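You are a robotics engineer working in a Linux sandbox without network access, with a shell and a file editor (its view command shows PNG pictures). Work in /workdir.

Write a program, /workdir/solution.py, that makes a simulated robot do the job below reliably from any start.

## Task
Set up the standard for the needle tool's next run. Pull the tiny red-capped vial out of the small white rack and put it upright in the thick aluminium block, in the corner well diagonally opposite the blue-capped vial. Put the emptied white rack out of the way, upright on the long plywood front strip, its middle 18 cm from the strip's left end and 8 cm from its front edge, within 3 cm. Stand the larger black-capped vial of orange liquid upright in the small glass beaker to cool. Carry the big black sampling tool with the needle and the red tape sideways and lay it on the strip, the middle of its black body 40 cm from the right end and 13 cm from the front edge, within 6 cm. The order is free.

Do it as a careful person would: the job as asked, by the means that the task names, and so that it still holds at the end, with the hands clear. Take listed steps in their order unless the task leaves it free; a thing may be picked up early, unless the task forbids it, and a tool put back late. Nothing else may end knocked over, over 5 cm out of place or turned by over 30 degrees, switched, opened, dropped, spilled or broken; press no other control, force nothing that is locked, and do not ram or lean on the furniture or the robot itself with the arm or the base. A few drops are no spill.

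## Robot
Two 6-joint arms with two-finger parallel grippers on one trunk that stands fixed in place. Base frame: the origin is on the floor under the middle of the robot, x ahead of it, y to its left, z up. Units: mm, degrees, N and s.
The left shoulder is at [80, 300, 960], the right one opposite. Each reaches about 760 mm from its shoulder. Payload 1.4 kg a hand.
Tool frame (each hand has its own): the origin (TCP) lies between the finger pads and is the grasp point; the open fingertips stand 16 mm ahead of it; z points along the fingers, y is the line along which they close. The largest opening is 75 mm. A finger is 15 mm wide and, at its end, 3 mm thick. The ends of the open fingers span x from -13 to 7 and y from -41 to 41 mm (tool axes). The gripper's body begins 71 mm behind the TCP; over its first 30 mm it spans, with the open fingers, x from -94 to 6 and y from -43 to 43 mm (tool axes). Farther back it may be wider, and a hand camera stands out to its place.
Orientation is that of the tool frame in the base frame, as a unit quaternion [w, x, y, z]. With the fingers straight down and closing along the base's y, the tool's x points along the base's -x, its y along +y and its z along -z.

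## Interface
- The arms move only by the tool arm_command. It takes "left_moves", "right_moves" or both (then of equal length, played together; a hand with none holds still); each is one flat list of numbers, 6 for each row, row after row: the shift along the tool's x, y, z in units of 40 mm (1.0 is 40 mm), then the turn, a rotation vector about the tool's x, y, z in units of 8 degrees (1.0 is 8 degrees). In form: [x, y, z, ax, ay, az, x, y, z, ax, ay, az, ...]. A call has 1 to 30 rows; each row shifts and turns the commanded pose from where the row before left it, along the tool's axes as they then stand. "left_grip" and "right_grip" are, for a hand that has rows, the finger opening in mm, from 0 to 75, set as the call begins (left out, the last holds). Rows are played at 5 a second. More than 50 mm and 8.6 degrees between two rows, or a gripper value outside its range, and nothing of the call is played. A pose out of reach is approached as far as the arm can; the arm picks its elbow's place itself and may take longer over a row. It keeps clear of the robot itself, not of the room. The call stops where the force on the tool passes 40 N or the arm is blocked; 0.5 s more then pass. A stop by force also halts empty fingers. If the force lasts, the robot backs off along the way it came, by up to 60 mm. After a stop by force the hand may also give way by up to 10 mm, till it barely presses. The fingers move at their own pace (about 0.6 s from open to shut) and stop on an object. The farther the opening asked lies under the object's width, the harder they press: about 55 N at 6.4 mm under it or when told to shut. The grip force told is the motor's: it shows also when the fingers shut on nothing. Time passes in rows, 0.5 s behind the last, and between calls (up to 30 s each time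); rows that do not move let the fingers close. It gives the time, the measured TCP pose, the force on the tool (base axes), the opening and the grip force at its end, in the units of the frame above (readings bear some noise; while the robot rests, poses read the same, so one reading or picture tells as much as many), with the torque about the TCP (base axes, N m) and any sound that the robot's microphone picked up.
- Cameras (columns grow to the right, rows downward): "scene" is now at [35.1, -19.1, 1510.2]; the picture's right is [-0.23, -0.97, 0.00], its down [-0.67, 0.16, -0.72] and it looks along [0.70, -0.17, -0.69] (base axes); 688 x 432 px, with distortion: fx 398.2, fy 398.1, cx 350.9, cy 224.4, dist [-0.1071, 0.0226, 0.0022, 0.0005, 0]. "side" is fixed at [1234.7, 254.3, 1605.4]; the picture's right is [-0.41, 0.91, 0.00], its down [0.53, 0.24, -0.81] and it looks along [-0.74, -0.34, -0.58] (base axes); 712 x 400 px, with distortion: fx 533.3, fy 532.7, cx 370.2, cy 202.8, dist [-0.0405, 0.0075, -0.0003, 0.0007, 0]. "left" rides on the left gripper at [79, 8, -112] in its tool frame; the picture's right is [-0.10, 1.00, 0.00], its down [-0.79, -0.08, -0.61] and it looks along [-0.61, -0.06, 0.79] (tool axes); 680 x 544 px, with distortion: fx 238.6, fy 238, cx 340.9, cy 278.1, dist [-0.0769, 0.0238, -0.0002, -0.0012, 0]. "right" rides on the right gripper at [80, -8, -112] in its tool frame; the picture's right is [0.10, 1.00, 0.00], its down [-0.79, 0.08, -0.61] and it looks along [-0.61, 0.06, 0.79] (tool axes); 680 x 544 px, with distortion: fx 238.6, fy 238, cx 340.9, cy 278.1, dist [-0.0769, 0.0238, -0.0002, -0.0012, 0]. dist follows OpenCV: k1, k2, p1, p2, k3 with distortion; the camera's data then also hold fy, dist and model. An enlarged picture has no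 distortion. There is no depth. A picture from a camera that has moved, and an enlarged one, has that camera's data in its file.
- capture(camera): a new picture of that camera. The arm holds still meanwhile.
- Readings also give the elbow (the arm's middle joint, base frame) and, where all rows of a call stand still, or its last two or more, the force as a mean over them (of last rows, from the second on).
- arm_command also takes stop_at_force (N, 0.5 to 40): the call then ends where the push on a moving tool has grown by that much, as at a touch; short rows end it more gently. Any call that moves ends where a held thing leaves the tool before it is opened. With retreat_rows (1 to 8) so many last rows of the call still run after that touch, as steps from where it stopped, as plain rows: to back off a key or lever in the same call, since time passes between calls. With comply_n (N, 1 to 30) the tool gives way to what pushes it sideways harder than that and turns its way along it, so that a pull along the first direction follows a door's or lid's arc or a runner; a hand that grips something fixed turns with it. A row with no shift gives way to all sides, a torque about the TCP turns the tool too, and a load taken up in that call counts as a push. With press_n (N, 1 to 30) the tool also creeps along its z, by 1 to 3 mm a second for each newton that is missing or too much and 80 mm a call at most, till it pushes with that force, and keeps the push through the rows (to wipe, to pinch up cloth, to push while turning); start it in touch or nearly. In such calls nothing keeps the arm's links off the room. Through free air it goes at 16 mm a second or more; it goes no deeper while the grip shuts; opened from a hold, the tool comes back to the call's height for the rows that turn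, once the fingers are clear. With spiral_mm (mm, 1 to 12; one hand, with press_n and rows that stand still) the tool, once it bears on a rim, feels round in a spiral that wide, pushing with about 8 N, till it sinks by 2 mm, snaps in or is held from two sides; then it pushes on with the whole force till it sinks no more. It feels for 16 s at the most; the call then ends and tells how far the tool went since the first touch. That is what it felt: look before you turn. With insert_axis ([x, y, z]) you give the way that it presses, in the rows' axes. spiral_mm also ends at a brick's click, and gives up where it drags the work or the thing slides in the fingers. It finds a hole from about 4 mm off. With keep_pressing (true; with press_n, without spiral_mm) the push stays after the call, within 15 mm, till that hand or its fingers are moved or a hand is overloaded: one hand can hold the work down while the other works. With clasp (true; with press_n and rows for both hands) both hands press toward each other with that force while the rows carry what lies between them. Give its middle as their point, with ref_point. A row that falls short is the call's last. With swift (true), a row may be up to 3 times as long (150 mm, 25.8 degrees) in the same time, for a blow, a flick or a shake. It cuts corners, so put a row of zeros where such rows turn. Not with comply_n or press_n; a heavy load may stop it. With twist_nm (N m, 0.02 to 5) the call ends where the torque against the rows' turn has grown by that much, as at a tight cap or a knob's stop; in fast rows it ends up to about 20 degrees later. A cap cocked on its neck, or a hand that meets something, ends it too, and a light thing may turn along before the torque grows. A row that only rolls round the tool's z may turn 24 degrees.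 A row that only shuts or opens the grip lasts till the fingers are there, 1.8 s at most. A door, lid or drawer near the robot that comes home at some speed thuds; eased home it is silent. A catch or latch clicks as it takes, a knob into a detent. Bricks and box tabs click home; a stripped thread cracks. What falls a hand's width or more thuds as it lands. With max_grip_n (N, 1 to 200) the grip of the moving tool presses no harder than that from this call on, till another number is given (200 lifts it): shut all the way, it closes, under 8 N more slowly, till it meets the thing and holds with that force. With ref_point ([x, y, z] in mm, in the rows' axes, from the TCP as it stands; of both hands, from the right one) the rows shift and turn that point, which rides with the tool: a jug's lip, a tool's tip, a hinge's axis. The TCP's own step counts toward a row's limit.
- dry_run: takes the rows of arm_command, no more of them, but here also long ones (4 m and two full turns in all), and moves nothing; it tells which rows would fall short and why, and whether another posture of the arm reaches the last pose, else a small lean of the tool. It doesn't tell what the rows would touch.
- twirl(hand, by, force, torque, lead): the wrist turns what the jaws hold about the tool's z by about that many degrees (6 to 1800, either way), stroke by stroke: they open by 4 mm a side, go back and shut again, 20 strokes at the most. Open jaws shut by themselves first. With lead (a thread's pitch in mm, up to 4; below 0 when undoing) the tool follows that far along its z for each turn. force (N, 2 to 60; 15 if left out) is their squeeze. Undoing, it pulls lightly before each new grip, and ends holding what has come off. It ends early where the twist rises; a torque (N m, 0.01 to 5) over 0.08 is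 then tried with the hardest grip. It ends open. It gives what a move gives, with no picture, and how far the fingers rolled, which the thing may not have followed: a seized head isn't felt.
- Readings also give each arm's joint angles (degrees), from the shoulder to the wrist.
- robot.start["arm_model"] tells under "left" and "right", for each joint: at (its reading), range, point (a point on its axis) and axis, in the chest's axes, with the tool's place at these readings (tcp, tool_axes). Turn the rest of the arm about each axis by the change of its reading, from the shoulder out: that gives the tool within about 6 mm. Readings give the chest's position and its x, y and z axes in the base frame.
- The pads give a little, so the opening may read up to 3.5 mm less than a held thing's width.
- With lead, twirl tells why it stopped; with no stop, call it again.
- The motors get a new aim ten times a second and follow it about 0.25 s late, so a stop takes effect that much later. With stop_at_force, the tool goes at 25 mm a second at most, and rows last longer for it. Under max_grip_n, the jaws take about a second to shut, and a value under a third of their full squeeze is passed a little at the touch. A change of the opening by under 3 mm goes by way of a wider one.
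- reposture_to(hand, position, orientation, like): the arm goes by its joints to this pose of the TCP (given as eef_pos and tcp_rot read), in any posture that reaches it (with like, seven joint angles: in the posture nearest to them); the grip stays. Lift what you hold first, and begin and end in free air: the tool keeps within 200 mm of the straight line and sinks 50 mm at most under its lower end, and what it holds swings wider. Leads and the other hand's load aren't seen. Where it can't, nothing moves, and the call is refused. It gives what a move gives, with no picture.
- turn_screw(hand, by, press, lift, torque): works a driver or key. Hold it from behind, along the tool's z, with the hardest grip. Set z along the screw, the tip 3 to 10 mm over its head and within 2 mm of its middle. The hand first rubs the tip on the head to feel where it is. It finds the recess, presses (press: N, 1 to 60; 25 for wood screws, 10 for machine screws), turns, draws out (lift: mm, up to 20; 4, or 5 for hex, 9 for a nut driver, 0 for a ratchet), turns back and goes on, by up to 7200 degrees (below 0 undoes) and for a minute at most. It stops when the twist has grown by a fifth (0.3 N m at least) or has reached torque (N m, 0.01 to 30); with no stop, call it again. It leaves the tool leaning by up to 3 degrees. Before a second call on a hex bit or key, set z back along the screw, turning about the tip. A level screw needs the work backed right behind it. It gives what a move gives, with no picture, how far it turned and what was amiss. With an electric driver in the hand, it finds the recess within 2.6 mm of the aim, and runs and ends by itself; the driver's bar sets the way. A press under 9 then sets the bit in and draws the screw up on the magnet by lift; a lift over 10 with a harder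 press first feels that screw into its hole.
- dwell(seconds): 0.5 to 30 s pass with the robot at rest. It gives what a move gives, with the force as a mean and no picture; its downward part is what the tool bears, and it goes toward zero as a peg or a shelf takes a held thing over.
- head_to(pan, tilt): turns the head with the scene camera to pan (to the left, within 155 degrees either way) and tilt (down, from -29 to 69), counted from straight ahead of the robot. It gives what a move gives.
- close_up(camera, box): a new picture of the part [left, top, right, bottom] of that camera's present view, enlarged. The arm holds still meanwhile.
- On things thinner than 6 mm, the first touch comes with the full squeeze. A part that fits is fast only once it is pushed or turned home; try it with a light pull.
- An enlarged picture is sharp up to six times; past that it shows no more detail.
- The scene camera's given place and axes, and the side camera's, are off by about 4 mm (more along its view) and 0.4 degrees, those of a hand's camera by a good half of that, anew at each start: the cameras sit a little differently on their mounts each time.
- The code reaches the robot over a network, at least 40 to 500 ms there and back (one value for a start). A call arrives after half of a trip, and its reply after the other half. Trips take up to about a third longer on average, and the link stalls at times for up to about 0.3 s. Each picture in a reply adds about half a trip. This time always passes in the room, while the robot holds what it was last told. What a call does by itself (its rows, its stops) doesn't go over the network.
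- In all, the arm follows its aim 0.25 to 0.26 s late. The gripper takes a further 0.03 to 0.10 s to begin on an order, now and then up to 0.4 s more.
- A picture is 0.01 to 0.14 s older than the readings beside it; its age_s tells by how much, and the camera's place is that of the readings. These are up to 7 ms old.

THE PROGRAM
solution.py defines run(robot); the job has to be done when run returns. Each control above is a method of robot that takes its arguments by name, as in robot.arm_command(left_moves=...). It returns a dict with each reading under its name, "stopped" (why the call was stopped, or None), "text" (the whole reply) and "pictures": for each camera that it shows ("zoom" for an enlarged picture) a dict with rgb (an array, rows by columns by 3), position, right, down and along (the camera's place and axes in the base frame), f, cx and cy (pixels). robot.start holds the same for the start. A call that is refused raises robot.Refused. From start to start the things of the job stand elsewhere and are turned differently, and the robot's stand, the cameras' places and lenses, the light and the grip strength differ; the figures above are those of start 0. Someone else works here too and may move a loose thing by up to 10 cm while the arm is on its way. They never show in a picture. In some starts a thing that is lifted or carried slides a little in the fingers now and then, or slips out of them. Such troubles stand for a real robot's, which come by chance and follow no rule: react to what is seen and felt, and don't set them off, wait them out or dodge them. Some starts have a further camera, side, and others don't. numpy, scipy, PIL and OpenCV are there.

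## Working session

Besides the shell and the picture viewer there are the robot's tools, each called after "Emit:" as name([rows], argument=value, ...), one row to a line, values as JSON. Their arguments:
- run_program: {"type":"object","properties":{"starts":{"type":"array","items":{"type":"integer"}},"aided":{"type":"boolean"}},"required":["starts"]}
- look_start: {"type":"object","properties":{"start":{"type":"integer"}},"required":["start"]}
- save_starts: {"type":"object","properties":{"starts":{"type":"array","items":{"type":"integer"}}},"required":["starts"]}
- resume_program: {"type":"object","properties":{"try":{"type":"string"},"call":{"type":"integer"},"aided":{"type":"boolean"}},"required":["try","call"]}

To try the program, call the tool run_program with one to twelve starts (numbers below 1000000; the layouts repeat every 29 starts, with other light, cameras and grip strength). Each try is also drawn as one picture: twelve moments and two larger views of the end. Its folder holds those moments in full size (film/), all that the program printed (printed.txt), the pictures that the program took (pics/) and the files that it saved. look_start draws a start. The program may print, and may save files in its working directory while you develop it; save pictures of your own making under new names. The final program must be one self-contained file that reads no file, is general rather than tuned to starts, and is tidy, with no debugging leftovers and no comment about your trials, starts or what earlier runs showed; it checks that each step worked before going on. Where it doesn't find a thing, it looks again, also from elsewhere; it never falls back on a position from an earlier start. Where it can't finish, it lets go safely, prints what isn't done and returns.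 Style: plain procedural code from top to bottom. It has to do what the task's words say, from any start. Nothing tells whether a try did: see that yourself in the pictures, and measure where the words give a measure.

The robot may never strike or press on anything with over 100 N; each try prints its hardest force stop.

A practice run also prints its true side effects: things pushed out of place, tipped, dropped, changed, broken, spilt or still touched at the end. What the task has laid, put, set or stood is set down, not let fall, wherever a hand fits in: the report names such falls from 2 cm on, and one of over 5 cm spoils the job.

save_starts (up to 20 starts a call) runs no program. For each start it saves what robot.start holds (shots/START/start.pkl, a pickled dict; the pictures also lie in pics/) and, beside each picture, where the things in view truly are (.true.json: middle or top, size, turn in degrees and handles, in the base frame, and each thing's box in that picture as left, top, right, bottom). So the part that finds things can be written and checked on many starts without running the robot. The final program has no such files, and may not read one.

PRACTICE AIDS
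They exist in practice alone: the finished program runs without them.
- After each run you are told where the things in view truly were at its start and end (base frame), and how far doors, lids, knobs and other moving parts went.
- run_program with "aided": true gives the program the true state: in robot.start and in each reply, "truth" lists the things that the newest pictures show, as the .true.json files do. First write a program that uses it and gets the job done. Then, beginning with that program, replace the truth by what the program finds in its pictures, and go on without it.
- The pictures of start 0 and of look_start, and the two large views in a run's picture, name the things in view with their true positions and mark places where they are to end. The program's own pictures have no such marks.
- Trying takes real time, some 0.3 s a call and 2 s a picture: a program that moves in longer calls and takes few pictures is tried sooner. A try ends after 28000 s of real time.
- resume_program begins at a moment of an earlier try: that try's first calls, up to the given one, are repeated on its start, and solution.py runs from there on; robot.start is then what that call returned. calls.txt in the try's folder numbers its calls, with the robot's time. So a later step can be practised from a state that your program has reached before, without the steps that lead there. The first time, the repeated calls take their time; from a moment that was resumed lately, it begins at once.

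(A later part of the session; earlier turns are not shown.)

Emit:
run_program(starts=[173,174,175,176,177,178,180,182,183,184,185,192])

```text
start 173: the program ran to its end; ended at 331 s after 155 calls; force stops 0; side effects: none; picture: runs/049_start173/film.png
truly, at the start (base frame, mm): red-capped standard vial middle [467.0, 293.0, 926.0], turned -90.0 degrees; front right well of the vial block top [573.0, 95.0, 926.0], turned -90.0 degrees; reaction vial middle [480.0, 220.0, 942.0], turned -90.0 degrees; small beaker middle [503.0, 149.0, 944.0], turned 157.0 degrees; white vial rack middle [503.0, 275.0, 915.0], turned -90.0 degrees; plywood front strip top [571.0, -85.0, 907.0], turned -90.0 degrees; needle sampling tool middle [567.0, -144.0, 948.0], turned 0.0 degrees; vial cap middle [467.0, 293.0, 942.0], turned -90.0 degrees; reaction vial cap middle [480.0, 220.0, 975.0], turned -90.0 degrees; syringe plunger middle [514.0, -93.0, 931.0], slid to 0.0 (shut 0.0, open 30.0); solvent vial middle [550.0, -87.0, 961.0], turned 0.0 degrees; aluminum vial block middle [600.0, 140.0, 927.0], turned -90.0 degrees; sample vial middle [627.0, 185.0, 942.0], turned -90.0 degrees; vial cap middle [627.0, 185.0, 958.0], turned -90.0 degrees; solvent vial cap middle [550.0, -81.0, 961.0], turned 0.0 degrees; solvent vial middle [603.0, -87.0, 961.0], turned 0.0 degrees
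truly, at the end (base frame, mm): front right well of the vial block top [573.0, 95.0, 926.0], turned -90.0 degrees; reaction vial middle [503.0, 149.0, 946.0], turned -89.0 degrees; small beaker middle [503.0, 149.0, 944.0], turned 158.0 degrees; white vial rack middle [505.0, 356.0, 915.0], turned -95.0 degrees; plywood front strip top [571.0, -85.0, 907.0], turned -90.0 degrees; needle sampling tool middle [550.0, -349.0, 948.0], turned 0.0 degrees; syringe plunger middle [498.0, -298.0, 931.0], slid to 0.0 (shut 0.0, open 30.0); solvent vial middle [534.0, -293.0, 961.0], turned -1.0 degrees
truly, parts that move: syringe plunger slides from 0 (shut) to 30 (open) mm: 0 at the start, 0 to 0 on the way, 0 at the end
Trouble with putting the emptied rack away: the rack is not where it was.
All is done.

start 174: the program ran to its end; ended at 446 s after 179 calls; force stops 0; side effects: none; picture: runs/049_start174/film.png
truly, at the start (base frame, mm): red-capped standard vial middle [568.0, 242.0, 926.0], turned -90.0 degrees; front right well of the vial block top [623.0, 45.0, 926.0], turned -90.0 degrees; reaction vial middle [530.0, 170.0, 942.0], turned -90.0 degrees; small beaker middle [529.0, 107.0, 944.0], turned -44.0 degrees; white vial rack middle [604.0, 224.0, 915.0], turned -90.0 degrees; plywood front strip top [621.0, -135.0, 907.0], turned -90.0 degrees; needle sampling tool middle [659.0, -202.0, 948.0], turned 8.0 degrees; reaction vial cap middle [530.0, 170.0, 975.0], turned -90.0 degrees; syringe plunger middle [600.0, -159.0, 931.0], slid to 0.0 (shut 0.0, open 30.0); solvent vial middle [635.0, -148.0, 961.0], turned 8.0 degrees; solvent vial cap middle [634.0, -142.0, 961.0], turned 8.0 degrees; sample vial middle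 [677.0, 135.0, 942.0], turned -90.0 degrees; aluminum vial block middle [650.0, 90.0, 927.0], turned -90.0 degrees; vial cap middle [677.0, 135.0, 958.0], turned -90.0 degrees; solvent vial middle [687.0, -141.0, 961.0], turned 8.0 degrees; solvent vial cap middle [686.0, -134.0, 961.0], turned 8.0 degrees
truly, at the end (base frame, mm): red-capped standard vial middle [623.0, 45.0, 942.0], turned -94.0 degrees; front right well of the vial block top [623.0, 45.0, 926.0], turned -90.0 degrees; reaction vial middle [527.0, 110.0, 946.0], turned -48.0 degrees; small beaker middle [529.0, 107.0, 944.0], turned -45.0 degrees; white vial rack middle [575.0, 319.0, 915.0], turned -91.0 degrees; plywood front strip top [621.0, -135.0, 907.0], turned -90.0 degrees; needle sampling tool middle [596.0, -403.0, 948.0], turned 0.0 degrees; syringe plunger middle [543.0, -351.0, 931.0], slid to 0.0 (shut 0.0, open 30.0); solvent vial middle [579.0, -346.0, 961.0], turned 0.0 degrees
truly, parts that move: syringe plunger slides from 0 (shut) to 30 (open) mm: 0 at the start, 0 to 0 on the way, 0 at the end
All is done.

start 175: the program ran to its end; ended at 312 s after 156 calls; force stops 0; side effects: none; picture: runs/049_start175/film.png
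truly, at the start (base frame, mm): red-capped standard vial middle [686.0, 388.0, 926.0], turned -90.0 degrees; front right well of the vial block top [623.0, 145.0, 926.0], turned -90.0 degrees; reaction vial middle [530.0, 270.0, 942.0], turned -90.0 degrees; small beaker middle [524.0, 196.0, 944.0], turned 74.0 degrees; white vial rack middle [722.0, 370.0, 915.0], turned -90.0 degrees; plywood front strip top [621.0, -35.0, 907.0], turned -90.0 degrees; needle sampling tool middle [608.0, -132.0, 948.0], turned -13.0 degrees; syringe plunger middle [568.0, -70.0, 931.0], slid to 0.0 (shut 0.0, open 30.0); solvent vial middle [604.0, -73.0, 961.0], turned -13.0 degrees; solvent vial middle [656.0, -85.0, 961.0], turned -13.0 degrees; solvent vial cap middle [606.0, -67.0, 961.0], turned -13.0 degrees; solvent vial cap middle [658.0, -78.0, 961.0], turned -13.0 degrees; reaction vial cap middle [530.0, 270.0, 975.0], turned -90.0 degrees; lab wipe cloth middle [653.0, 798.0, 872.0]
truly, at the end (base frame, mm): front right well of the vial block top [623.0, 145.0, 926.0], turned -90.0 degrees; reaction vial middle [523.0, 199.0, 946.0], turned -93.0 degrees; small beaker middle [524.0, 197.0, 944.0], turned 72.0 degrees; white vial rack middle [567.0, 418.0, 915.0], turned -90.0 degrees; plywood front strip top [621.0, -35.0, 907.0], turned -90.0 degrees; needle sampling tool middle [589.0, -303.0, 948.0], turned 0.0 degrees
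truly, parts that move: syringe plunger slides from 0 (shut) to 30 (open) mm: 0 at the start, 0 to 0 on the way, 0 at the end; heat knob turns from 0 (shut) to 270 (open) degrees: 0 at the start, 0 to 0 on the way, 0 at the end; hotplate power switch turns from -12 (shut) to 12 (open) degrees: 12 at the start, 12 to 12 on the way, 12 at the end; stir knob turns from 0 (shut) to 270 (open) degrees: 0 at the start, 0 to 0 on the way, 0 at the end; chromatograph power switch turns from -12 (shut) to 12 (open) degrees: 12 at the start, 12 to 12 on the way, 12 at the end
Trouble with putting the emptied rack away: stopped in row 30 (left hand): the held thing left the tool; the commanded pose is now the measured one.
All is done.

start 176: the program ran to its end; ended at 395 s after 170 calls; force stops 0; side effects: none; picture: runs/049_start176/film.png
truly, at the start (base frame, mm): red-capped standard vial middle [676.0, 306.0, 926.0], turned -90.0 degrees; front right well of the vial block top [623.0, 95.0, 926.0], turned -90.0 degrees; reaction vial middle [530.0, 220.0, 942.0], turned -90.0 degrees; small beaker middle [529.0, 138.0, 944.0], turned 87.0 degrees; white vial rack middle [712.0, 288.0, 915.0], turned -90.0 degrees; plywood front strip top [621.0, -85.0, 907.0], turned -90.0 degrees; needle sampling tool middle [622.0, -224.0, 948.0], turned -170.0 degrees; reaction vial cap middle [530.0, 220.0, 975.0], turned -90.0 degrees; solvent vial middle [596.0, -286.0, 961.0], turned -170.0 degrees; solvent vial cap middle [597.0, -293.0, 961.0], turned -170.0 degrees; solvent vial middle [648.0, -277.0, 961.0], turned -170.0 degrees; solvent vial cap middle [649.0, -283.0, 961.0], turned -170.0 degrees; syringe plunger middle [683.0, -265.0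, 931.0], slid to 0.0 (shut 0.0, open 30.0); aluminum vial block middle [650.0, 140.0, 927.0], turned -90.0 degrees; sample vial middle [677.0, 185.0, 942.0], turned -90.0 degrees; vial cap middle [677.0, 185.0, 958.0], turned -90.0 degrees
truly, at the end (base frame, mm): front right well of the vial block top [623.0, 95.0, 926.0], turned -90.0 degrees; reaction vial middle [532.0, 139.0, 946.0], turned -99.0 degrees; small beaker middle [529.0, 138.0, 944.0], turned 87.0 degrees; white vial rack middle [568.0, 370.0, 915.0], turned -90.0 degrees; plywood front strip top [621.0, -85.0, 907.0], turned -90.0 degrees; needle sampling tool middle [640.0, -304.0, 948.0], turned 180.0 degrees; solvent vial cap middle [603.0, -367.0, 961.0], turned 180.0 degrees; solvent vial middle [603.0, -361.0, 961.0], turned 180.0 degrees
truly, parts that move: syringe plunger slides from 0 (shut) to 30 (open) mm: 0 at the start, 0 to 0 on the way, 0 at the end; hotplate power switch turns from -12 (shut) to 12 (open) degrees: 12 at the start, 12 to 12 on the way, 12 at the end; heat knob turns from 0 (shut) to 270 (open) degrees: 0 at the start, 0 to 0 on the way, 0 at the end; stir knob turns from 0 (shut) to 270 (open) degrees: 0 at the start, 0 to 0 on the way, 0 at the end
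All is done.

start 177: the program ran to its end; ended at 455 s after 200 calls; force stops 0; side effects: none; picture: runs/049_start177/film.png
truly, at the start (base frame, mm): front right well of the vial block top [623.0, 95.0, 926.0], turned -90.0 degrees; reaction vial middle [530.0, 220.0, 942.0], turned -90.0 degrees; small beaker middle [521.0, 93.0, 944.0], turned -159.0 degrees; white vial rack middle [718.0, 304.0, 915.0], turned -90.0 degrees; plywood front strip top [621.0, -85.0, 907.0], turned -90.0 degrees; needle sampling tool middle [640.0, -211.0, 948.0], turned -2.0 degrees; reaction vial cap middle [530.0, 220.0, 975.0], turned -90.0 degrees; syringe plunger middle [589.0, -158.0, 931.0], slid to 0.0 (shut 0.0, open 30.0); solvent vial middle [626.0, -154.0, 961.0], turned -2.0 degrees; vial cap middle [682.0, 322.0, 942.0], turned -90.0 degrees; aluminum vial block middle [650.0, 140.0, 927.0], turned -90.0 degrees; sample vial middle [677.0, 185.0, 942.0], turned -90.0 degrees; solvent vial cap middle [626.0, -148.0, 961.0], turned -2.0 degrees; vial cap middle [677.0, 185.0, 958.0], turned -90.0 degrees; solvent vial middle [679.0, -156.0, 961.0], turned -2.0 degrees; solvent vial cap middle [679.0, -149.0, 961.0], turned -2.0 degrees
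truly, at the end (base frame, mm): front right well of the vial block top [623.0, 95.0, 926.0], turned -90.0 degrees; reaction vial middle [525.0, 91.0, 946.0], turned -105.0 degrees; small beaker middle [521.0, 93.0, 944.0], turned -159.0 degrees; white vial rack middle [568.0, 373.0, 915.0], turned -90.0 degrees; plywood front strip top [621.0, -85.0, 907.0], turned -90.0 degrees; needle sampling tool middle [587.0, -355.0, 948.0], turned 0.0 degrees
truly, parts that move: syringe plunger slides from 0 (shut) to 30 (open) mm: 0 at the start, 0 to 0 on the way, 0 at the end; heat knob turns from 0 (shut) to 270 (open) degrees: 0 at the start, 0 to 0 on the way, 0 at the end; hotplate power switch turns from -12 (shut) to 12 (open) degrees: 12 at the start, 12 to 12 on the way, 12 at the end; stir knob turns from 0 (shut) to 270 (open) degrees: 0 at the start, 0 to 0 on the way, 0 at the end
Trouble with laying the sampling tool aside: stopped in row 11 (right hand): the held thing left the tool; the commanded pose is now the measured one.
All is done.

start 178: the program ran to its end; ended at 408 s after 187 calls; force stops 0; side effects: none; picture: runs/049_start178/film.png
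truly, at the start (base frame, mm): red-capped standard vial middle [578.0, 422.0, 926.0], turned -90.0 degrees; front right well of the vial block top [623.0, 95.0, 926.0], turned -90.0 degrees; reaction vial middle [530.0, 220.0, 942.0], turned -90.0 degrees; small beaker middle [520.0, 111.0, 944.0], turned 126.0 degrees; white vial rack middle [614.0, 404.0, 915.0], turned -90.0 degrees; plywood front strip top [621.0, -85.0, 907.0], turned -90.0 degrees; needle sampling tool middle [674.0, -169.0, 948.0], turned -11.0 degrees; syringe plunger middle [632.0, -109.0, 931.0], slid to 0.0 (shut 0.0, open 30.0); solvent vial middle [668.0, -110.0, 961.0], turned -11.0 degrees; vial cap middle [578.0, 422.0, 942.0], turned -90.0 degrees; solvent vial cap middle [670.0, -104.0, 961.0], turned -11.0 degrees; solvent vial middle [721.0, -120.0, 961.0], turned -11.0 degrees; solvent vial cap middle [722.0, -114.0, 961.0], turned -11.0 degrees; lab wipe cloth middle [653.0, 748.0, 872.0]
truly, at the end (base frame, mm): red-capped standard vial middle [624.0, 94.0, 942.0], turned -137.0 degrees; front right well of the vial block top [623.0, 95.0, 926.0], turned -90.0 degrees; reaction vial middle [523.0, 109.0, 946.0], turned -103.0 degrees; small beaker middle [520.0, 111.0, 944.0], turned 126.0 degrees; white vial rack middle [569.0, 372.0, 915.0], turned -90.0 degrees; plywood front strip top [621.0, -85.0, 907.0], turned -90.0 degrees; needle sampling tool middle [593.0, -355.0, 948.0], turned 0.0 degrees; syringe plunger middle [541.0, -303.0, 931.0], slid to 0.0 (shut 0.0, open 30.0)
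truly, parts that move: syringe plunger slides from 0 (shut) to 30 (open) mm: 0 at the start, 0 to 0 on the way, 0 at the end; heat knob turns from 0 (shut) to 270 (open) degrees: 0 at the start, 0 to 0 on the way, 0 at the end; chromatograph power switch turns from -12 (shut) to 12 (open) degrees: 12 at the start, 12 to 12 on the way, 12 at the end; hotplate power switch turns from -12 (shut) to 12 (open) degrees: 12 at the start, 12 to 12 on the way, 12 at the end
All is done.

start 180: the program ran to its end; ended at 334 s after 155 calls; force stops 0; side effects: none; picture: runs/049_start180/film.png
truly, at the start (base frame, mm): red-capped standard vial middle [618.0, 234.0, 926.0], turned -90.0 degrees; front right well of the vial block top [623.0, 45.0, 926.0], turned -90.0 degrees; reaction vial middle [530.0, 170.0, 942.0], turned -90.0 degrees; small beaker middle [551.0, 86.0, 944.0], turned 86.0 degrees; white vial rack middle [654.0, 216.0, 915.0], turned -90.0 degrees; plywood front strip top [621.0, -135.0, 907.0], turned -90.0 degrees; needle sampling tool middle [585.0, -252.0, 948.0], turned 3.0 degrees; syringe plunger middle [530.0, -203.0, 931.0], slid to 0.0 (shut 0.0, open 30.0); reaction vial cap middle [530.0, 170.0, 975.0], turned -90.0 degrees; solvent vial middle [566.0, -196.0, 961.0], turned 3.0 degrees; solvent vial cap middle [565.0, -190.0, 961.0], turned 3.0 degrees; vial cap middle [618.0, 234.0, 942.0], turned -90.0 degrees; solvent vial middle [619.0, -193.0, 961.0], turned 3.0 degrees; solvent vial cap middle [618.0, -187.0, 961.0], turned 3.0 degrees; sample vial middle [677.0, 135.0, 942.0], turned -90.0 degrees; aluminum vial block middle [650.0, 90.0, 927.0], turned -90.0 degrees
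truly, at the end (base frame, mm): red-capped standard vial middle [623.0, 45.0, 942.0], turned -108.0 degrees; front right well of the vial block top [623.0, 45.0, 926.0], turned -90.0 degrees; reaction vial middle [552.0, 82.0, 946.0], turned -100.0 degrees; small beaker middle [551.0, 86.0, 944.0], turned 85.0 degrees; white vial rack middle [568.0, 323.0, 915.0], turned -90.0 degrees; plywood front strip top [621.0, -135.0, 907.0], turned -90.0 degrees; needle sampling tool middle [593.0, -397.0, 948.0], turned 0.0 degrees; syringe plunger middle [541.0, -345.0, 931.0], slid to 0.0 (shut 0.0, open 30.0); solvent vial middle [578.0, -340.0, 961.0], turned 0.0 degrees; solvent vial cap middle [578.0, -334.0, 961.0], turned 0.0 degrees
truly, parts that move: syringe plunger slides from 0 (shut) to 30 (open) mm: 0 at the start, 0 to 0 on the way, 0 at the end; hotplate power switch turns from -12 (shut) to 12 (open) degrees: 12 at the start, 12 to 12 on the way, 12 at the end; heat knob turns from 0 (shut) to 270 (open) degrees: 0 at the start, 0 to 0 on the way, 0 at the end
All is done.

start 182: the program ran to its end; ended at 339 s after 161 calls; force stops 0; side effects: none; picture: runs/049_start182/film.png
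truly, at the start (base frame, mm): red-capped standard vial middle [625.0, 399.0, 926.0], turned -90.0 degrees; front right well of the vial block top [573.0, 95.0, 926.0], turned -90.0 degrees; reaction vial middle [480.0, 220.0, 942.0], turned -90.0 degrees; small beaker middle [480.0, 74.0, 944.0], turned -3.0 degrees; white vial rack middle [661.0, 381.0, 915.0], turned -90.0 degrees; plywood front strip top [571.0, -85.0, 907.0], turned -90.0 degrees; needle sampling tool middle [574.0, -260.0, 948.0], turned -13.0 degrees; reaction vial cap middle [480.0, 220.0, 975.0], turned -90.0 degrees; syringe plunger middle [535.0, -198.0, 931.0], slid to 0.0 (shut 0.0, open 30.0); solvent vial middle [571.0, -201.0, 961.0], turned -13.0 degrees; solvent vial cap middle [572.0, -195.0, 961.0], turned -13.0 degrees; solvent vial middle [623.0, -213.0, 961.0], turned -13.0 degrees; aluminum vial block middle [600.0, 140.0, 927.0], turned -90.0 degrees; vial cap middle [625.0, 399.0, 942.0], turned -90.0 degrees; sample vial middle [627.0, 185.0, 942.0], turned -90.0 degrees; vial cap middle [627.0, 185.0, 958.0], turned -90.0 degrees
truly, at the end (base frame, mm): red-capped standard vial middle [574.0, 95.0, 942.0], turned -115.0 degrees; front right well of the vial block top [573.0, 95.0, 926.0], turned -90.0 degrees; reaction vial middle [482.0, 73.0, 946.0], turned -108.0 degrees; small beaker middle [480.0, 74.0, 944.0], turned -3.0 degrees; white vial rack middle [519.0, 369.0, 915.0], turned -90.0 degrees; plywood front strip top [571.0, -85.0, 907.0], turned -90.0 degrees; needle sampling tool middle [550.0, -354.0, 948.0], turned -1.0 degrees; syringe plunger middle [498.0, -302.0, 931.0], slid to 0.0 (shut 0.0, open 30.0); solvent vial middle [534.0, -297.0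, 961.0], turned -1.0 degrees
truly, parts that move: syringe plunger slides from 0 (shut) to 30 (open) mm: 0 at the start, 0 to 0 on the way, 0 at the end; heat knob turns from 0 (shut) to 270 (open) degrees: 0 at the start, 0 to 0 on the way, 0 at the end; hotplate power switch turns from -12 (shut) to 12 (open) degrees: 12 at the start, 12 to 12 on the way, 12 at the end; chromatograph power switch turns from -12 (shut) to 12 (open) degrees: 12 at the start, 12 to 12 on the way, 12 at the end; purge key slides from 0 (shut) to 2 (open) mm: -0 at the start, -0 to -0 on the way, -0 at the end
All is done.

start 183: the program ran to its end; ended at 445 s after 214 calls; force stops 0; side effects: none; picture: runs/049_start183/film.png
truly, at the start (base frame, mm): red-capped standard vial middle [569.0, 438.0, 926.0], turned -90.0 degrees; front right well of the vial block top [573.0, 95.0, 926.0], turned -90.0 degrees; reaction vial middle [480.0, 220.0, 942.0], turned -90.0 degrees; small beaker middle [506.0, 163.0, 944.0], turned -91.0 degrees; white vial rack middle [605.0, 420.0, 915.0], turned -90.0 degrees; plywood front strip top [571.0, -85.0, 907.0], turned -90.0 degrees; needle sampling tool middle [637.0, -151.0, 948.0], turned -4.0 degrees; syringe plunger middle [589.0, -96.0, 931.0], slid to 0.0 (shut 0.0, open 30.0); vial cap middle [569.0, 438.0, 942.0], turned -90.0 degrees; solvent vial middle [625.0, -93.0, 961.0], turned -4.0 degrees; lab wipe cloth middle [603.0, 748.0, 872.0]; solvent vial cap middle [626.0, -87.0, 961.0], turned -4.0 degrees; solvent vial middle [678.0, -97.0, 961.0], turned -4.0 degrees; reaction vial cap middle [480.0, 220.0, 975.0], turned -90.0 degrees
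truly, at the end (base frame, mm): red-capped standard vial middle [574.0, 95.0, 942.0], turned -115.0 degrees; front right well of the vial block top [573.0, 95.0, 926.0], turned -90.0 degrees; reaction vial middle [512.0, 162.0, 946.0], turned -52.0 degrees; small beaker middle [506.0, 163.0, 944.0], turned -91.0 degrees; white vial rack middle [523.0, 372.0, 915.0], turned -90.0 degrees; plywood front strip top [571.0, -85.0, 907.0], turned -90.0 degrees; needle sampling tool middle [545.0, -349.0, 948.0], turned 0.0 degrees; syringe plunger middle [492.0, -298.0, 931.0], slid to -0.0 (shut 0.0, open 30.0); solvent vial middle [530.0, -291.0, 961.0], turned 0.0 degrees; solvent vial cap middle [530.0, -285.0, 961.0], turned 0.0 degrees
truly, parts that move: syringe plunger slides from 0 (shut) to 30 (open) mm: 0 at the start, 0 to 0 on the way, -0 at the end; chromatograph power switch turns from -12 (shut) to 12 (open) degrees: 12 at the start, 12 to 12 on the way, 12 at the end; heat knob turns from 0 (shut) to 270 (open) degrees: 0 at the start, 0 to 0 on the way, 0 at the end; purge key slides from 0 (shut) to 2 (open) mm: -0 at the start, -0 to -0 on the way, -0 at the end; hotplate power switch turns from -12 (shut) to 12 (open) degrees: 12 at the start, 12 to 12 on the way, 12 at the end
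Trouble with putting the emptied rack away: stopped in row 8 (left hand): the held thing left the tool; the commanded pose is now the measured one.
Trouble with laying the sampling tool aside: stopped in row 10 (right hand): the held thing left the tool; the commanded pose is now the measured one.
Trouble with laying the sampling tool aside: stopped in row 20 (right hand): the held thing left the tool; the commanded pose is now the measured one.
All is done.

start 184: the program ran to its end; ended at 345 s after 160 calls; force stops 0; side effects: none; picture: runs/049_start184/film.png
truly, at the start (base frame, mm): red-capped standard vial middle [672.0, 336.0, 926.0], turned -90.0 degrees; front right well of the vial block top [623.0, 95.0, 926.0], turned -90.0 degrees; reaction vial middle [530.0, 220.0, 942.0], turned -90.0 degrees; small beaker middle [545.0, 69.0, 944.0], turned 163.0 degrees; white vial rack middle [708.0, 318.0, 915.0], turned -90.0 degrees; plywood front strip top [621.0, -85.0, 907.0], turned -90.0 degrees; needle sampling tool middle [615.0, -228.0, 948.0], turned -15.0 degrees; reaction vial cap middle [530.0, 220.0, 975.0], turned -90.0 degrees; syringe plunger middle [577.0, -165.0, 931.0], slid to 0.0 (shut 0.0, open 30.0); solvent vial middle [613.0, -169.0, 961.0], turned -15.0 degrees; solvent vial cap middle [615.0, -163.0, 961.0], turned -15.0 degrees; solvent vial middle [665.0, -182.0, 961.0], turned -15.0 degrees; aluminum vial block middle [650.0, 140.0, 927.0], turned -90.0 degrees; sample vial middle [677.0, 185.0, 942.0], turned -90.0 degrees; vial cap middle [677.0, 185.0, 958.0], turned -90.0 degrees; solvent vial cap middle [666.0, -176.0, 961.0], turned -15.0 degrees
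truly, at the end (base frame, mm): front right well of the vial block top [623.0, 95.0, 926.0], turned -90.0 degrees; reaction vial middle [546.0, 67.0, 946.0], turned -107.0 degrees; small beaker middle [545.0, 69.0, 944.0], turned 162.0 degrees; white vial rack middle [567.0, 367.0, 915.0], turned -90.0 degrees; plywood front strip top [621.0, -85.0, 907.0], turned -90.0 degrees; needle sampling tool middle [598.0, -351.0, 948.0], turned 0.0 degrees
truly, parts that move: syringe plunger slides from 0 (shut) to 30 (open) mm: 0 at the start, 0 to 0 on the way, -0 at the end; heat knob turns from 0 (shut) to 270 (open) degrees: 0 at the start, 0 to 0 on the way, 0 at the end; hotplate power switch turns from -12 (shut) to 12 (open) degrees: 12 at the start, 12 to 12 on the way, 12 at the end; stir knob turns from 0 (shut) to 270 (open) degrees: 0 at the start, 0 to 0 on the way, 0 at the end; chromatograph power switch turns from -12 (shut) to 12 (open) degrees: 12 at the start, 12 to 12 on the way, 12 at the end
All is done.

start 185: the program ran to its end; ended at 383 s after 170 calls; force stops 0; side effects: none; picture: runs/049_start185/film.png
truly, at the start (base frame, mm): front right well of the vial block top [573.0, 95.0, 926.0], turned -90.0 degrees; reaction vial middle [480.0, 220.0, 942.0], turned -90.0 degrees; small beaker middle [567.0, 29.0, 944.0], turned -86.0 degrees; white vial rack middle [661.0, 271.0, 915.0], turned -90.0 degrees; plywood front strip top [571.0, -85.0, 907.0], turned -90.0 degrees; needle sampling tool middle [599.0, -238.0, 948.0], turned 162.0 degrees; reaction vial cap middle [480.0, 220.0, 975.0], turned -90.0 degrees; solvent vial cap middle [544.0, -286.0, 961.0], turned 162.0 degrees; solvent vial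 middle [546.0, -280.0, 961.0], turned 162.0 degrees; solvent vial cap middle [595.0, -303.0, 961.0], turned 162.0 degrees; solvent vial middle [597.0, -297.0, 961.0], turned 162.0 degrees; vial cap middle [625.0, 289.0, 942.0], turned -90.0 degrees; aluminum vial block middle [600.0, 140.0, 927.0], turned -90.0 degrees; vial cap middle [627.0, 185.0, 958.0], turned -90.0 degrees
truly, at the end (base frame, mm): front right well of the vial block top [573.0, 95.0, 926.0], turned -90.0 degrees; reaction vial middle [567.0, 27.0, 946.0], turned -107.0 degrees; small beaker middle [567.0, 29.0, 944.0], turned -86.0 degrees; white vial rack middle [520.0, 370.0, 915.0], turned -90.0 degrees; plywood front strip top [571.0, -85.0, 907.0], turned -90.0 degrees; needle sampling tool middle [591.0, -302.0, 948.0], turned -180.0 degrees; solvent vial cap middle [553.0, -365.0, 961.0], turned -180.0 degrees; solvent vial middle [553.0, -358.0, 961.0], turned -180.0 degrees; solvent vial cap middle [606.0, -365.0, 961.0], turned -180.0 degrees; solvent vial middle [606.0, -358.0, 961.0], turned -180.0 degrees
truly, parts that move: hotplate power switch turns from -12 (shut) to 12 (open) degrees: 12 at the start, 12 to 12 on the way, 12 at the end; heat knob turns from 0 (shut) to 270 (open) degrees: 0 at the start, 0 to 0 on the way, 0 at the end; stir knob turns from 0 (shut) to 270 (open) degrees: 0 at the start, 0 to 0 on the way, 0 at the end
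Trouble with putting the emptied rack away: the rack is not where it was.
All is done.

start 192: the program ran to its end; ended at 381 s after 173 calls; force stops 0; side effects: none; picture: runs/049_start192/film.png
truly, at the start (base frame, mm): red-capped standard vial middle [668.0, 327.0, 926.0], turned -90.0 degrees; front right well of the vial block top [623.0, 145.0, 926.0], turned -90.0 degrees; reaction vial middle [530.0, 270.0, 942.0], turned -90.0 degrees; small beaker middle [532.0, 181.0, 944.0], turned 161.0 degrees; white vial rack middle [704.0, 309.0, 915.0], turned -90.0 degrees; plywood front strip top [621.0, -35.0, 907.0], turned -90.0 degrees; needle sampling tool middle [584.0, -115.0, 948.0], turned -179.0 degrees; reaction vial cap middle [530.0, 270.0, 975.0], turned -90.0 degrees; solvent vial cap middle [548.0, -178.0, 961.0], turned -179.0 degrees; vial cap middle [668.0, 327.0, 942.0], turned -90.0 degrees; aluminum vial block middle [650.0, 190.0, 927.0], turned -90.0 degrees; solvent vial middle [548.0, -172.0, 961.0], turned -179.0 degrees; vial cap middle [677.0, 235.0, 958.0], turned -90.0 degrees; solvent vial cap middle [601.0, -178.0, 961.0], turned -179.0 degrees; solvent vial middle [601.0, -171.0, 961.0], turned -179.0 degrees; syringe plunger middle [637.0, -166.0, 931.0], slid to 0.0 (shut 0.0, open 30.0)
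truly, at the end (base frame, mm): red-capped standard vial middle [624.0, 145.0, 942.0], turned -141.0 degrees; front right well of the vial block top [623.0, 145.0, 926.0], turned -90.0 degrees; reaction vial middle [535.0, 179.0, 946.0], turned -100.0 degrees; small beaker middle [532.0, 181.0, 944.0], turned 161.0 degrees; white vial rack middle [570.0, 421.0, 915.0], turned -90.0 degrees; plywood front strip top [621.0, -35.0, 907.0], turned -90.0 degrees; needle sampling tool middle [640.0, -250.0, 948.0], turned 180.0 degrees
truly, parts that move: syringe plunger slides from 0 (shut) to 30 (open) mm: 0 at the start, 0 to 0 on the way, 0 at the end; hotplate power switch turns from -12 (shut) to 12 (open) degrees: 12 at the start, 12 to 12 on the way, 12 at the end; heat knob turns from 0 (shut) to 270 (open) degrees: 0 at the start, 0 to 0 on the way, 0 at the end; stir knob turns from 0 (shut) to 270 (open) degrees: 0 at the start, 0 to 0 on the way, 0 at the end
All is done.
```

```bash
cd /workdir && cmp solution.py old/final_5.py && echo same && cat endv.py && python endv.py 049; ls runs | tail -15
```

```text
same
exec(open('off.py').read())
import json
ims=[];nm=[]
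for d in sorted(glob.glob('runs/%s_start*'%sys.argv[1])):
    fs=sorted(glob.glob(d+'/pics/*zoom*.png'))
    f=fs[-2]
    ims.append(cv2.imread(f)[:,:,::-1]); nm.append(d.split('start')[1])
mont(ims,4,s=0.45,names=nm)
048_start168
048_start179
048_start181
049_start173
049_start174
049_start175
049_start176
049_start177
049_start178
049_start180
049_start182
049_start183
049_start184
049_start185
049_start192
```

View /tmp/m.png

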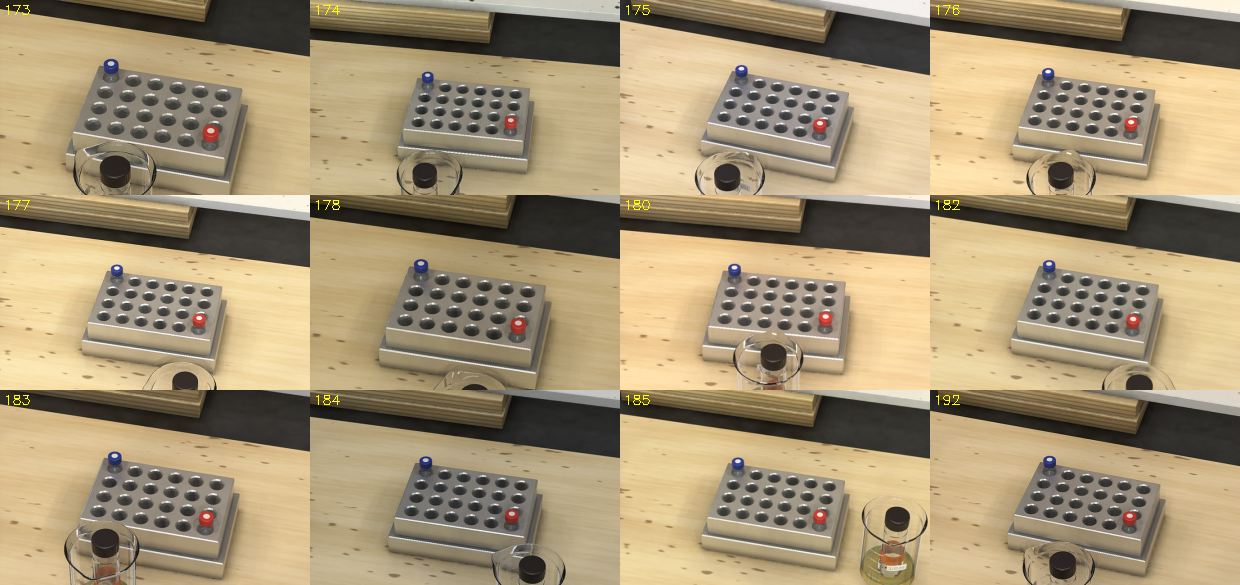

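```bash
cd /workdir && cat runs/049_start173/printed.txt; ls runs/049_start173 runs/049_start173/film; cat runs/049_start183/printed.txt
```

```text
Trouble with putting the emptied rack away: the rack is not where it was.
All is done.
runs/049_start173:
calls.txt
film
film.png
pics
printed.txt
solution.py

runs/049_start173/film:
00_0s.png
01_16s.png
02_47s.png
03_71s.png
04_100s.png
05_130s.png
06_153s.png
07_224s.png
08_242s.png
09_295s.png
10_328s.png
11_331s.png
Trouble with putting the emptied rack away: stopped in row 8 (left hand): the held thing left the tool; the commanded pose is now the measured one.
Trouble with laying the sampling tool aside: stopped in row 10 (right hand): the held thing left the tool; the commanded pose is now the measured one.
Trouble with laying the sampling tool aside: stopped in row 20 (right hand): the held thing left the tool; the commanded pose is now the measured one.
All is done.
```

View /workdir/runs/049_start173/film.png

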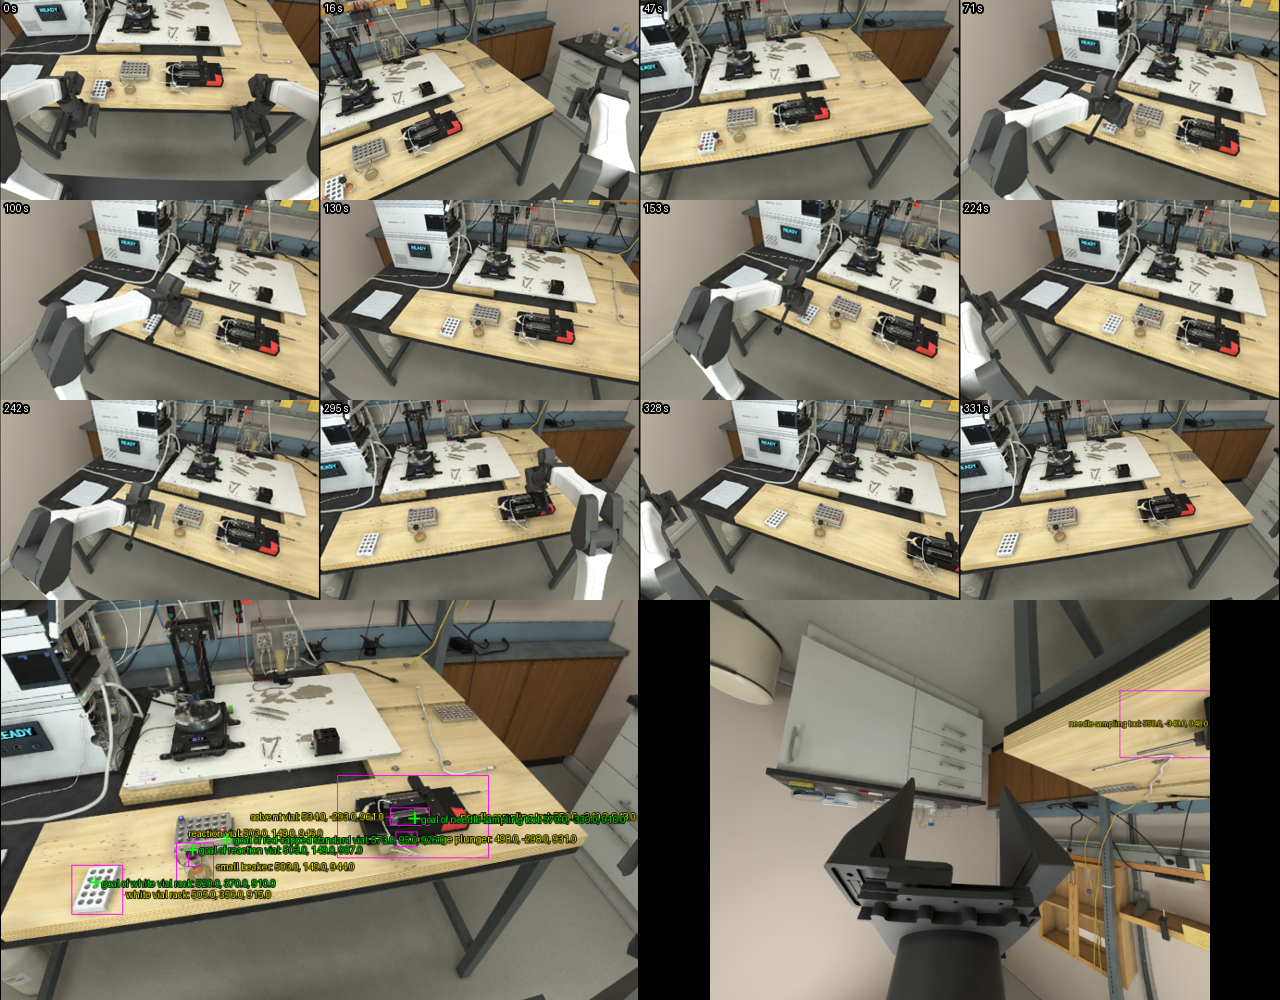

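```bash
cd /workdir && cut -c1-170 runs/049_start173/calls.txt | tail -110
```

```text
46 106.3 s arm_command
47 108.4 s arm_command
48 109.7 s arm_command
49 111.0 s arm_command
50 112.3 s arm_command
51 114.4 s arm_command
52 116.9 s arm_command
53 119.0 s arm_command
54 123.3 s arm_command
55 124.5 s head_to
56 124.7 s capture
57 127.0 s head_to
58 127.2 s capture
59 129.8 s head_to
60 130.0 s capture
61 130.3 s close_up
62 132.4 s head_to
63 132.6 s capture
64 132.9 s close_up
65 135.3 s head_to
66 135.5 s capture
67 135.7 s close_up
68 144.9 s arm_command
69 145.1 s capture
70 147.1 s close_up
71 149.3 s arm_command
72 149.5 s capture
73 150.3 s close_up
74 152.8 s arm_command
75 155.2 s arm_command
76 158.3 s arm_command
77 166.0 s arm_command
78 168.9 s arm_command
79 169.1 s capture
80 173.4 s close_up
81 177.2 s arm_command
82 177.5 s capture
83 179.1 s close_up
84 181.3 s arm_command
85 184.4 s arm_command
86 187.5 s arm_command
87 190.7 s arm_command
88 193.8 s arm_command
89 197.0 s arm_command
90 200.1 s arm_command
91 204.4 s arm_command
92 206.7 s arm_command
93 208.0 s arm_command
94 209.4 s arm_command
95 210.7 s arm_command
96 212.6 s arm_command
97 215.1 s arm_command
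98 218.4 s arm_command
99 222.7 s arm_command
100 224.0 s head_to
101 224.2 s capture
102 226.7 s head_to
103 226.9 s capture
104 227.2 s close_up
105 229.3 s head_to
106 229.5 s capture
107 236.2 s arm_command
108 236.4 s capture
109 238.4 s close_up
110 240.9 s arm_command
111 241.1 s capture
112 242.0 s close_up
113 245.1 s arm_command
114 246.8 s arm_command
115 250.6 s arm_command
116 251.8 s head_to
117 252.0 s capture
118 254.1 s head_to
119 254.3 s capture
120 255.1 s close_up
121 262.3 s arm_command
122 264.2 s arm_command
123 264.4 s capture
124 266.5 s close_up
125 270.1 s arm_command
126 270.2 s capture
127 270.9 s close_up
128 273.1 s arm_command
129 275.4 s arm_command
130 277.3 s arm_command
131 295.2 s arm_command
132 297.3 s arm_command
133 299.0 s arm_command
134 300.8 s arm_command
135 303.0 s arm_command
136 304.3 s arm_command
137 306.7 s arm_command
138 309.2 s arm_command
139 312.4 s arm_command
140 315.5 s arm_command
141 316.8 s head_to
142 317.0 s capture
143 317.7 s close_up
144 319.6 s head_to
145 319.8 s capture
146 322.4 s head_to
147 322.6 s capture
148 324.9 s head_to
149 325.2 s capture
150 325.5 s close_up
151 327.5 s head_to
152 327.6 s capture
153 329.7 s head_to
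154 329.8 s capture
155 330.4 s close_up
```

```bash
cd /workdir && ls runs/049_start173/pics | grep png | tail -32; grep -n "def " solution.py; grep -n "not where it was" solution.py
```

```text
086_left.png
087_zoom.png
089_left.png
090_zoom.png
098_left.png
099_zoom.png
102_left.png
103_zoom.png
125_scene.png
127_scene.png
128_zoom.png
130_scene.png
132_left.png
133_zoom.png
135_left.png
136_zoom.png
142_scene.png
144_scene.png
145_zoom.png
148_right.png
149_zoom.png
152_right.png
153_zoom.png
170_scene.png
171_zoom.png
173_scene.png
175_scene.png
177_scene.png
178_zoom.png
180_scene.png
182_scene.png
183_zoom.png
25:def turn(vector):
29:def turn_of(matrix):
33:def yawed(angle):
37:def wrapped(angle, period=360):
41:def distance(first, second):
45:def hand_axes(lean, heading, roll=0):
50:def lean_of(axes):
54:def heading_of(axes):
58:def level_ahead(axes):
62:def place(points, pose):
80:def forward(arm, joints):
95:def inverse(arm, tcp, axes):
114:def jacobian(arm, joints, point=(0, 0, 0)):
121:def reachable(arm, tcp, axes, limit=MAX_STRETCH):
126:def read_pose(arm):
131:def read_joints(arm):
135:def true_pose(arm, joints=None):
141:def joints_for(arm, tcp, axes):
147:def opening(arm):
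151:def new_arm(name, side):
165:def sag(arm, joints, weight):
170:def start_afresh(arm):
177:def play(arm, path, grip=None, weights=None, **options):
199:def run_through(arm, waypoints, pace, grip=None, rest=0):
210:def line(arm, start, end):
218:def move(arm, tcp, axes, pace):
223:def bear(arm, weight):
229:def swing(arm, joints, grip=None):
233:def set_grip(arm, width, **options):
237:def settle(arm, tcp, axes, tolerance, tries=6):
248:def go(arm, tcp, axes, pace, tolerance, tries=6):
253:def folded(swing_angle):
257:def park(arm):
266:def as_view(picture):
275:def project(view, points):
285:def lens(view, scale=1.0):
290:def rays(view, pixels):
295:def on_level(view, pixels, height):
300:def straight_edges(view):
325:def room_turn(view, span):
329:    def agreement(turns, spread):
333:    def polished(guess):
355:def hand_view(arm, picture):
366:def take(camera):
370:def hand_look(arm):
382:def head_look(target):
392:def enlarge(view, points, margin=1.1):
410:def grid(xs, ys, z):
414:def ring(centre, radius, count=20):
419:def cylinder(x, y, radius, low, high):
423:def box(xs, ys, low, high):
440:def fingertips(width):
446:def strip_end(side):
507:def plywood_colour(view, logs):
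519:def colour(view, name):
533:def sampled(image, pixels, outside=0.0):
538:def mark_map(view, tint, radius, full, plane, step):
549:def search(view, marks, xs, ys, yaws, step):
573:def outline(view, corners, facing, pose, rise):
593:def align(view, parts, pose, spans, step, rise=0.0):
609:def edges(view, parts, pose, rise, reach):
634:def fit(view, parts, pose, rise=0.0, free=(1, 1, 1, 1), reaches=(3, 2, 1.2, 1)):
645:        def misfit(change):
660:def extent(parts, pose):
664:def strip_ranges():
669:def find_in(view, name, xs, ys):
690:def find(names, aims, ranges=None):
705:def find_strip():
718:def find_small(*names):
722:def find_tool():
737:def inspect(name):
748:def sight(arm, name, wide=False):
776:def elsewhere(arm):
781:def strongest(view, tint, points):
801:def hand_spheres(arm, width):
811:def gap_to(points, name):
821:def clearance(arm, tcp, axes, width, target):
832:def sight_line(arm, tcp, axes, point):
838:def bearing(arm, point):
842:def best_heading(arm, point, target, headings, held_at, lean, width):
857:def best_hold(arm, visits, held_at, width, leans):
866:def check_reach(merit):
871:def within_reach(arm, tcp, axes):
880:def free_way(arm, tcp, axes):
889:def travel(arm, tcp, axes, grip=None, pace=22, margin=12):
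909:def unfold(arm, point):
914:def calibrate(arm):
932:def reach_for(arm, name, tcp, axes, width):
941:def holds(arm):
945:def check_grip(arm):
950:def grasp(arm, width, force):
956:def lift(arm, point, body, radius, height):
966:def bring_over(arm, name, spot, rise, back):
988:def touch_down(arm, tcp, axes):
1001:def lay_down(arm):
1010:def release(arm, width):
1017:def back_off(arm):
1023:def withdraw(arm):
1041:def cool_orange_vial(arm):
1062:def orange_vial_in_beaker():
1081:def target_well(view):
1089:def red_hole():
1098:def insert(arm, name, spot, depth):
1119:def move_red_vial(arm):
1140:def red_vial_in_block():
1149:def rack_goal():
1153:def clear_rack_away(arm):
1179:def rack_out_of_the_way():
1190:def tab_points_away(pose):
1194:def tool_goal():
1200:def tab_hold(pose, lean):
1207:def tab_lean(arm, *poses):
1215:def wall_hold(pose):
1221:def draw_tool_nearer(arm):
1240:def look_at_tool(arm):
1249:def heave(arm, pose, goal):
1265:def carry_tool(arm):
1289:def tool_laid_aside():
1296:def get_ready(arms):
1307:def see_to(task, arm, step, is_done, tries=5):
1321:def run(robot):
771:        raise Trouble('the %s is not where it was' % name)
```

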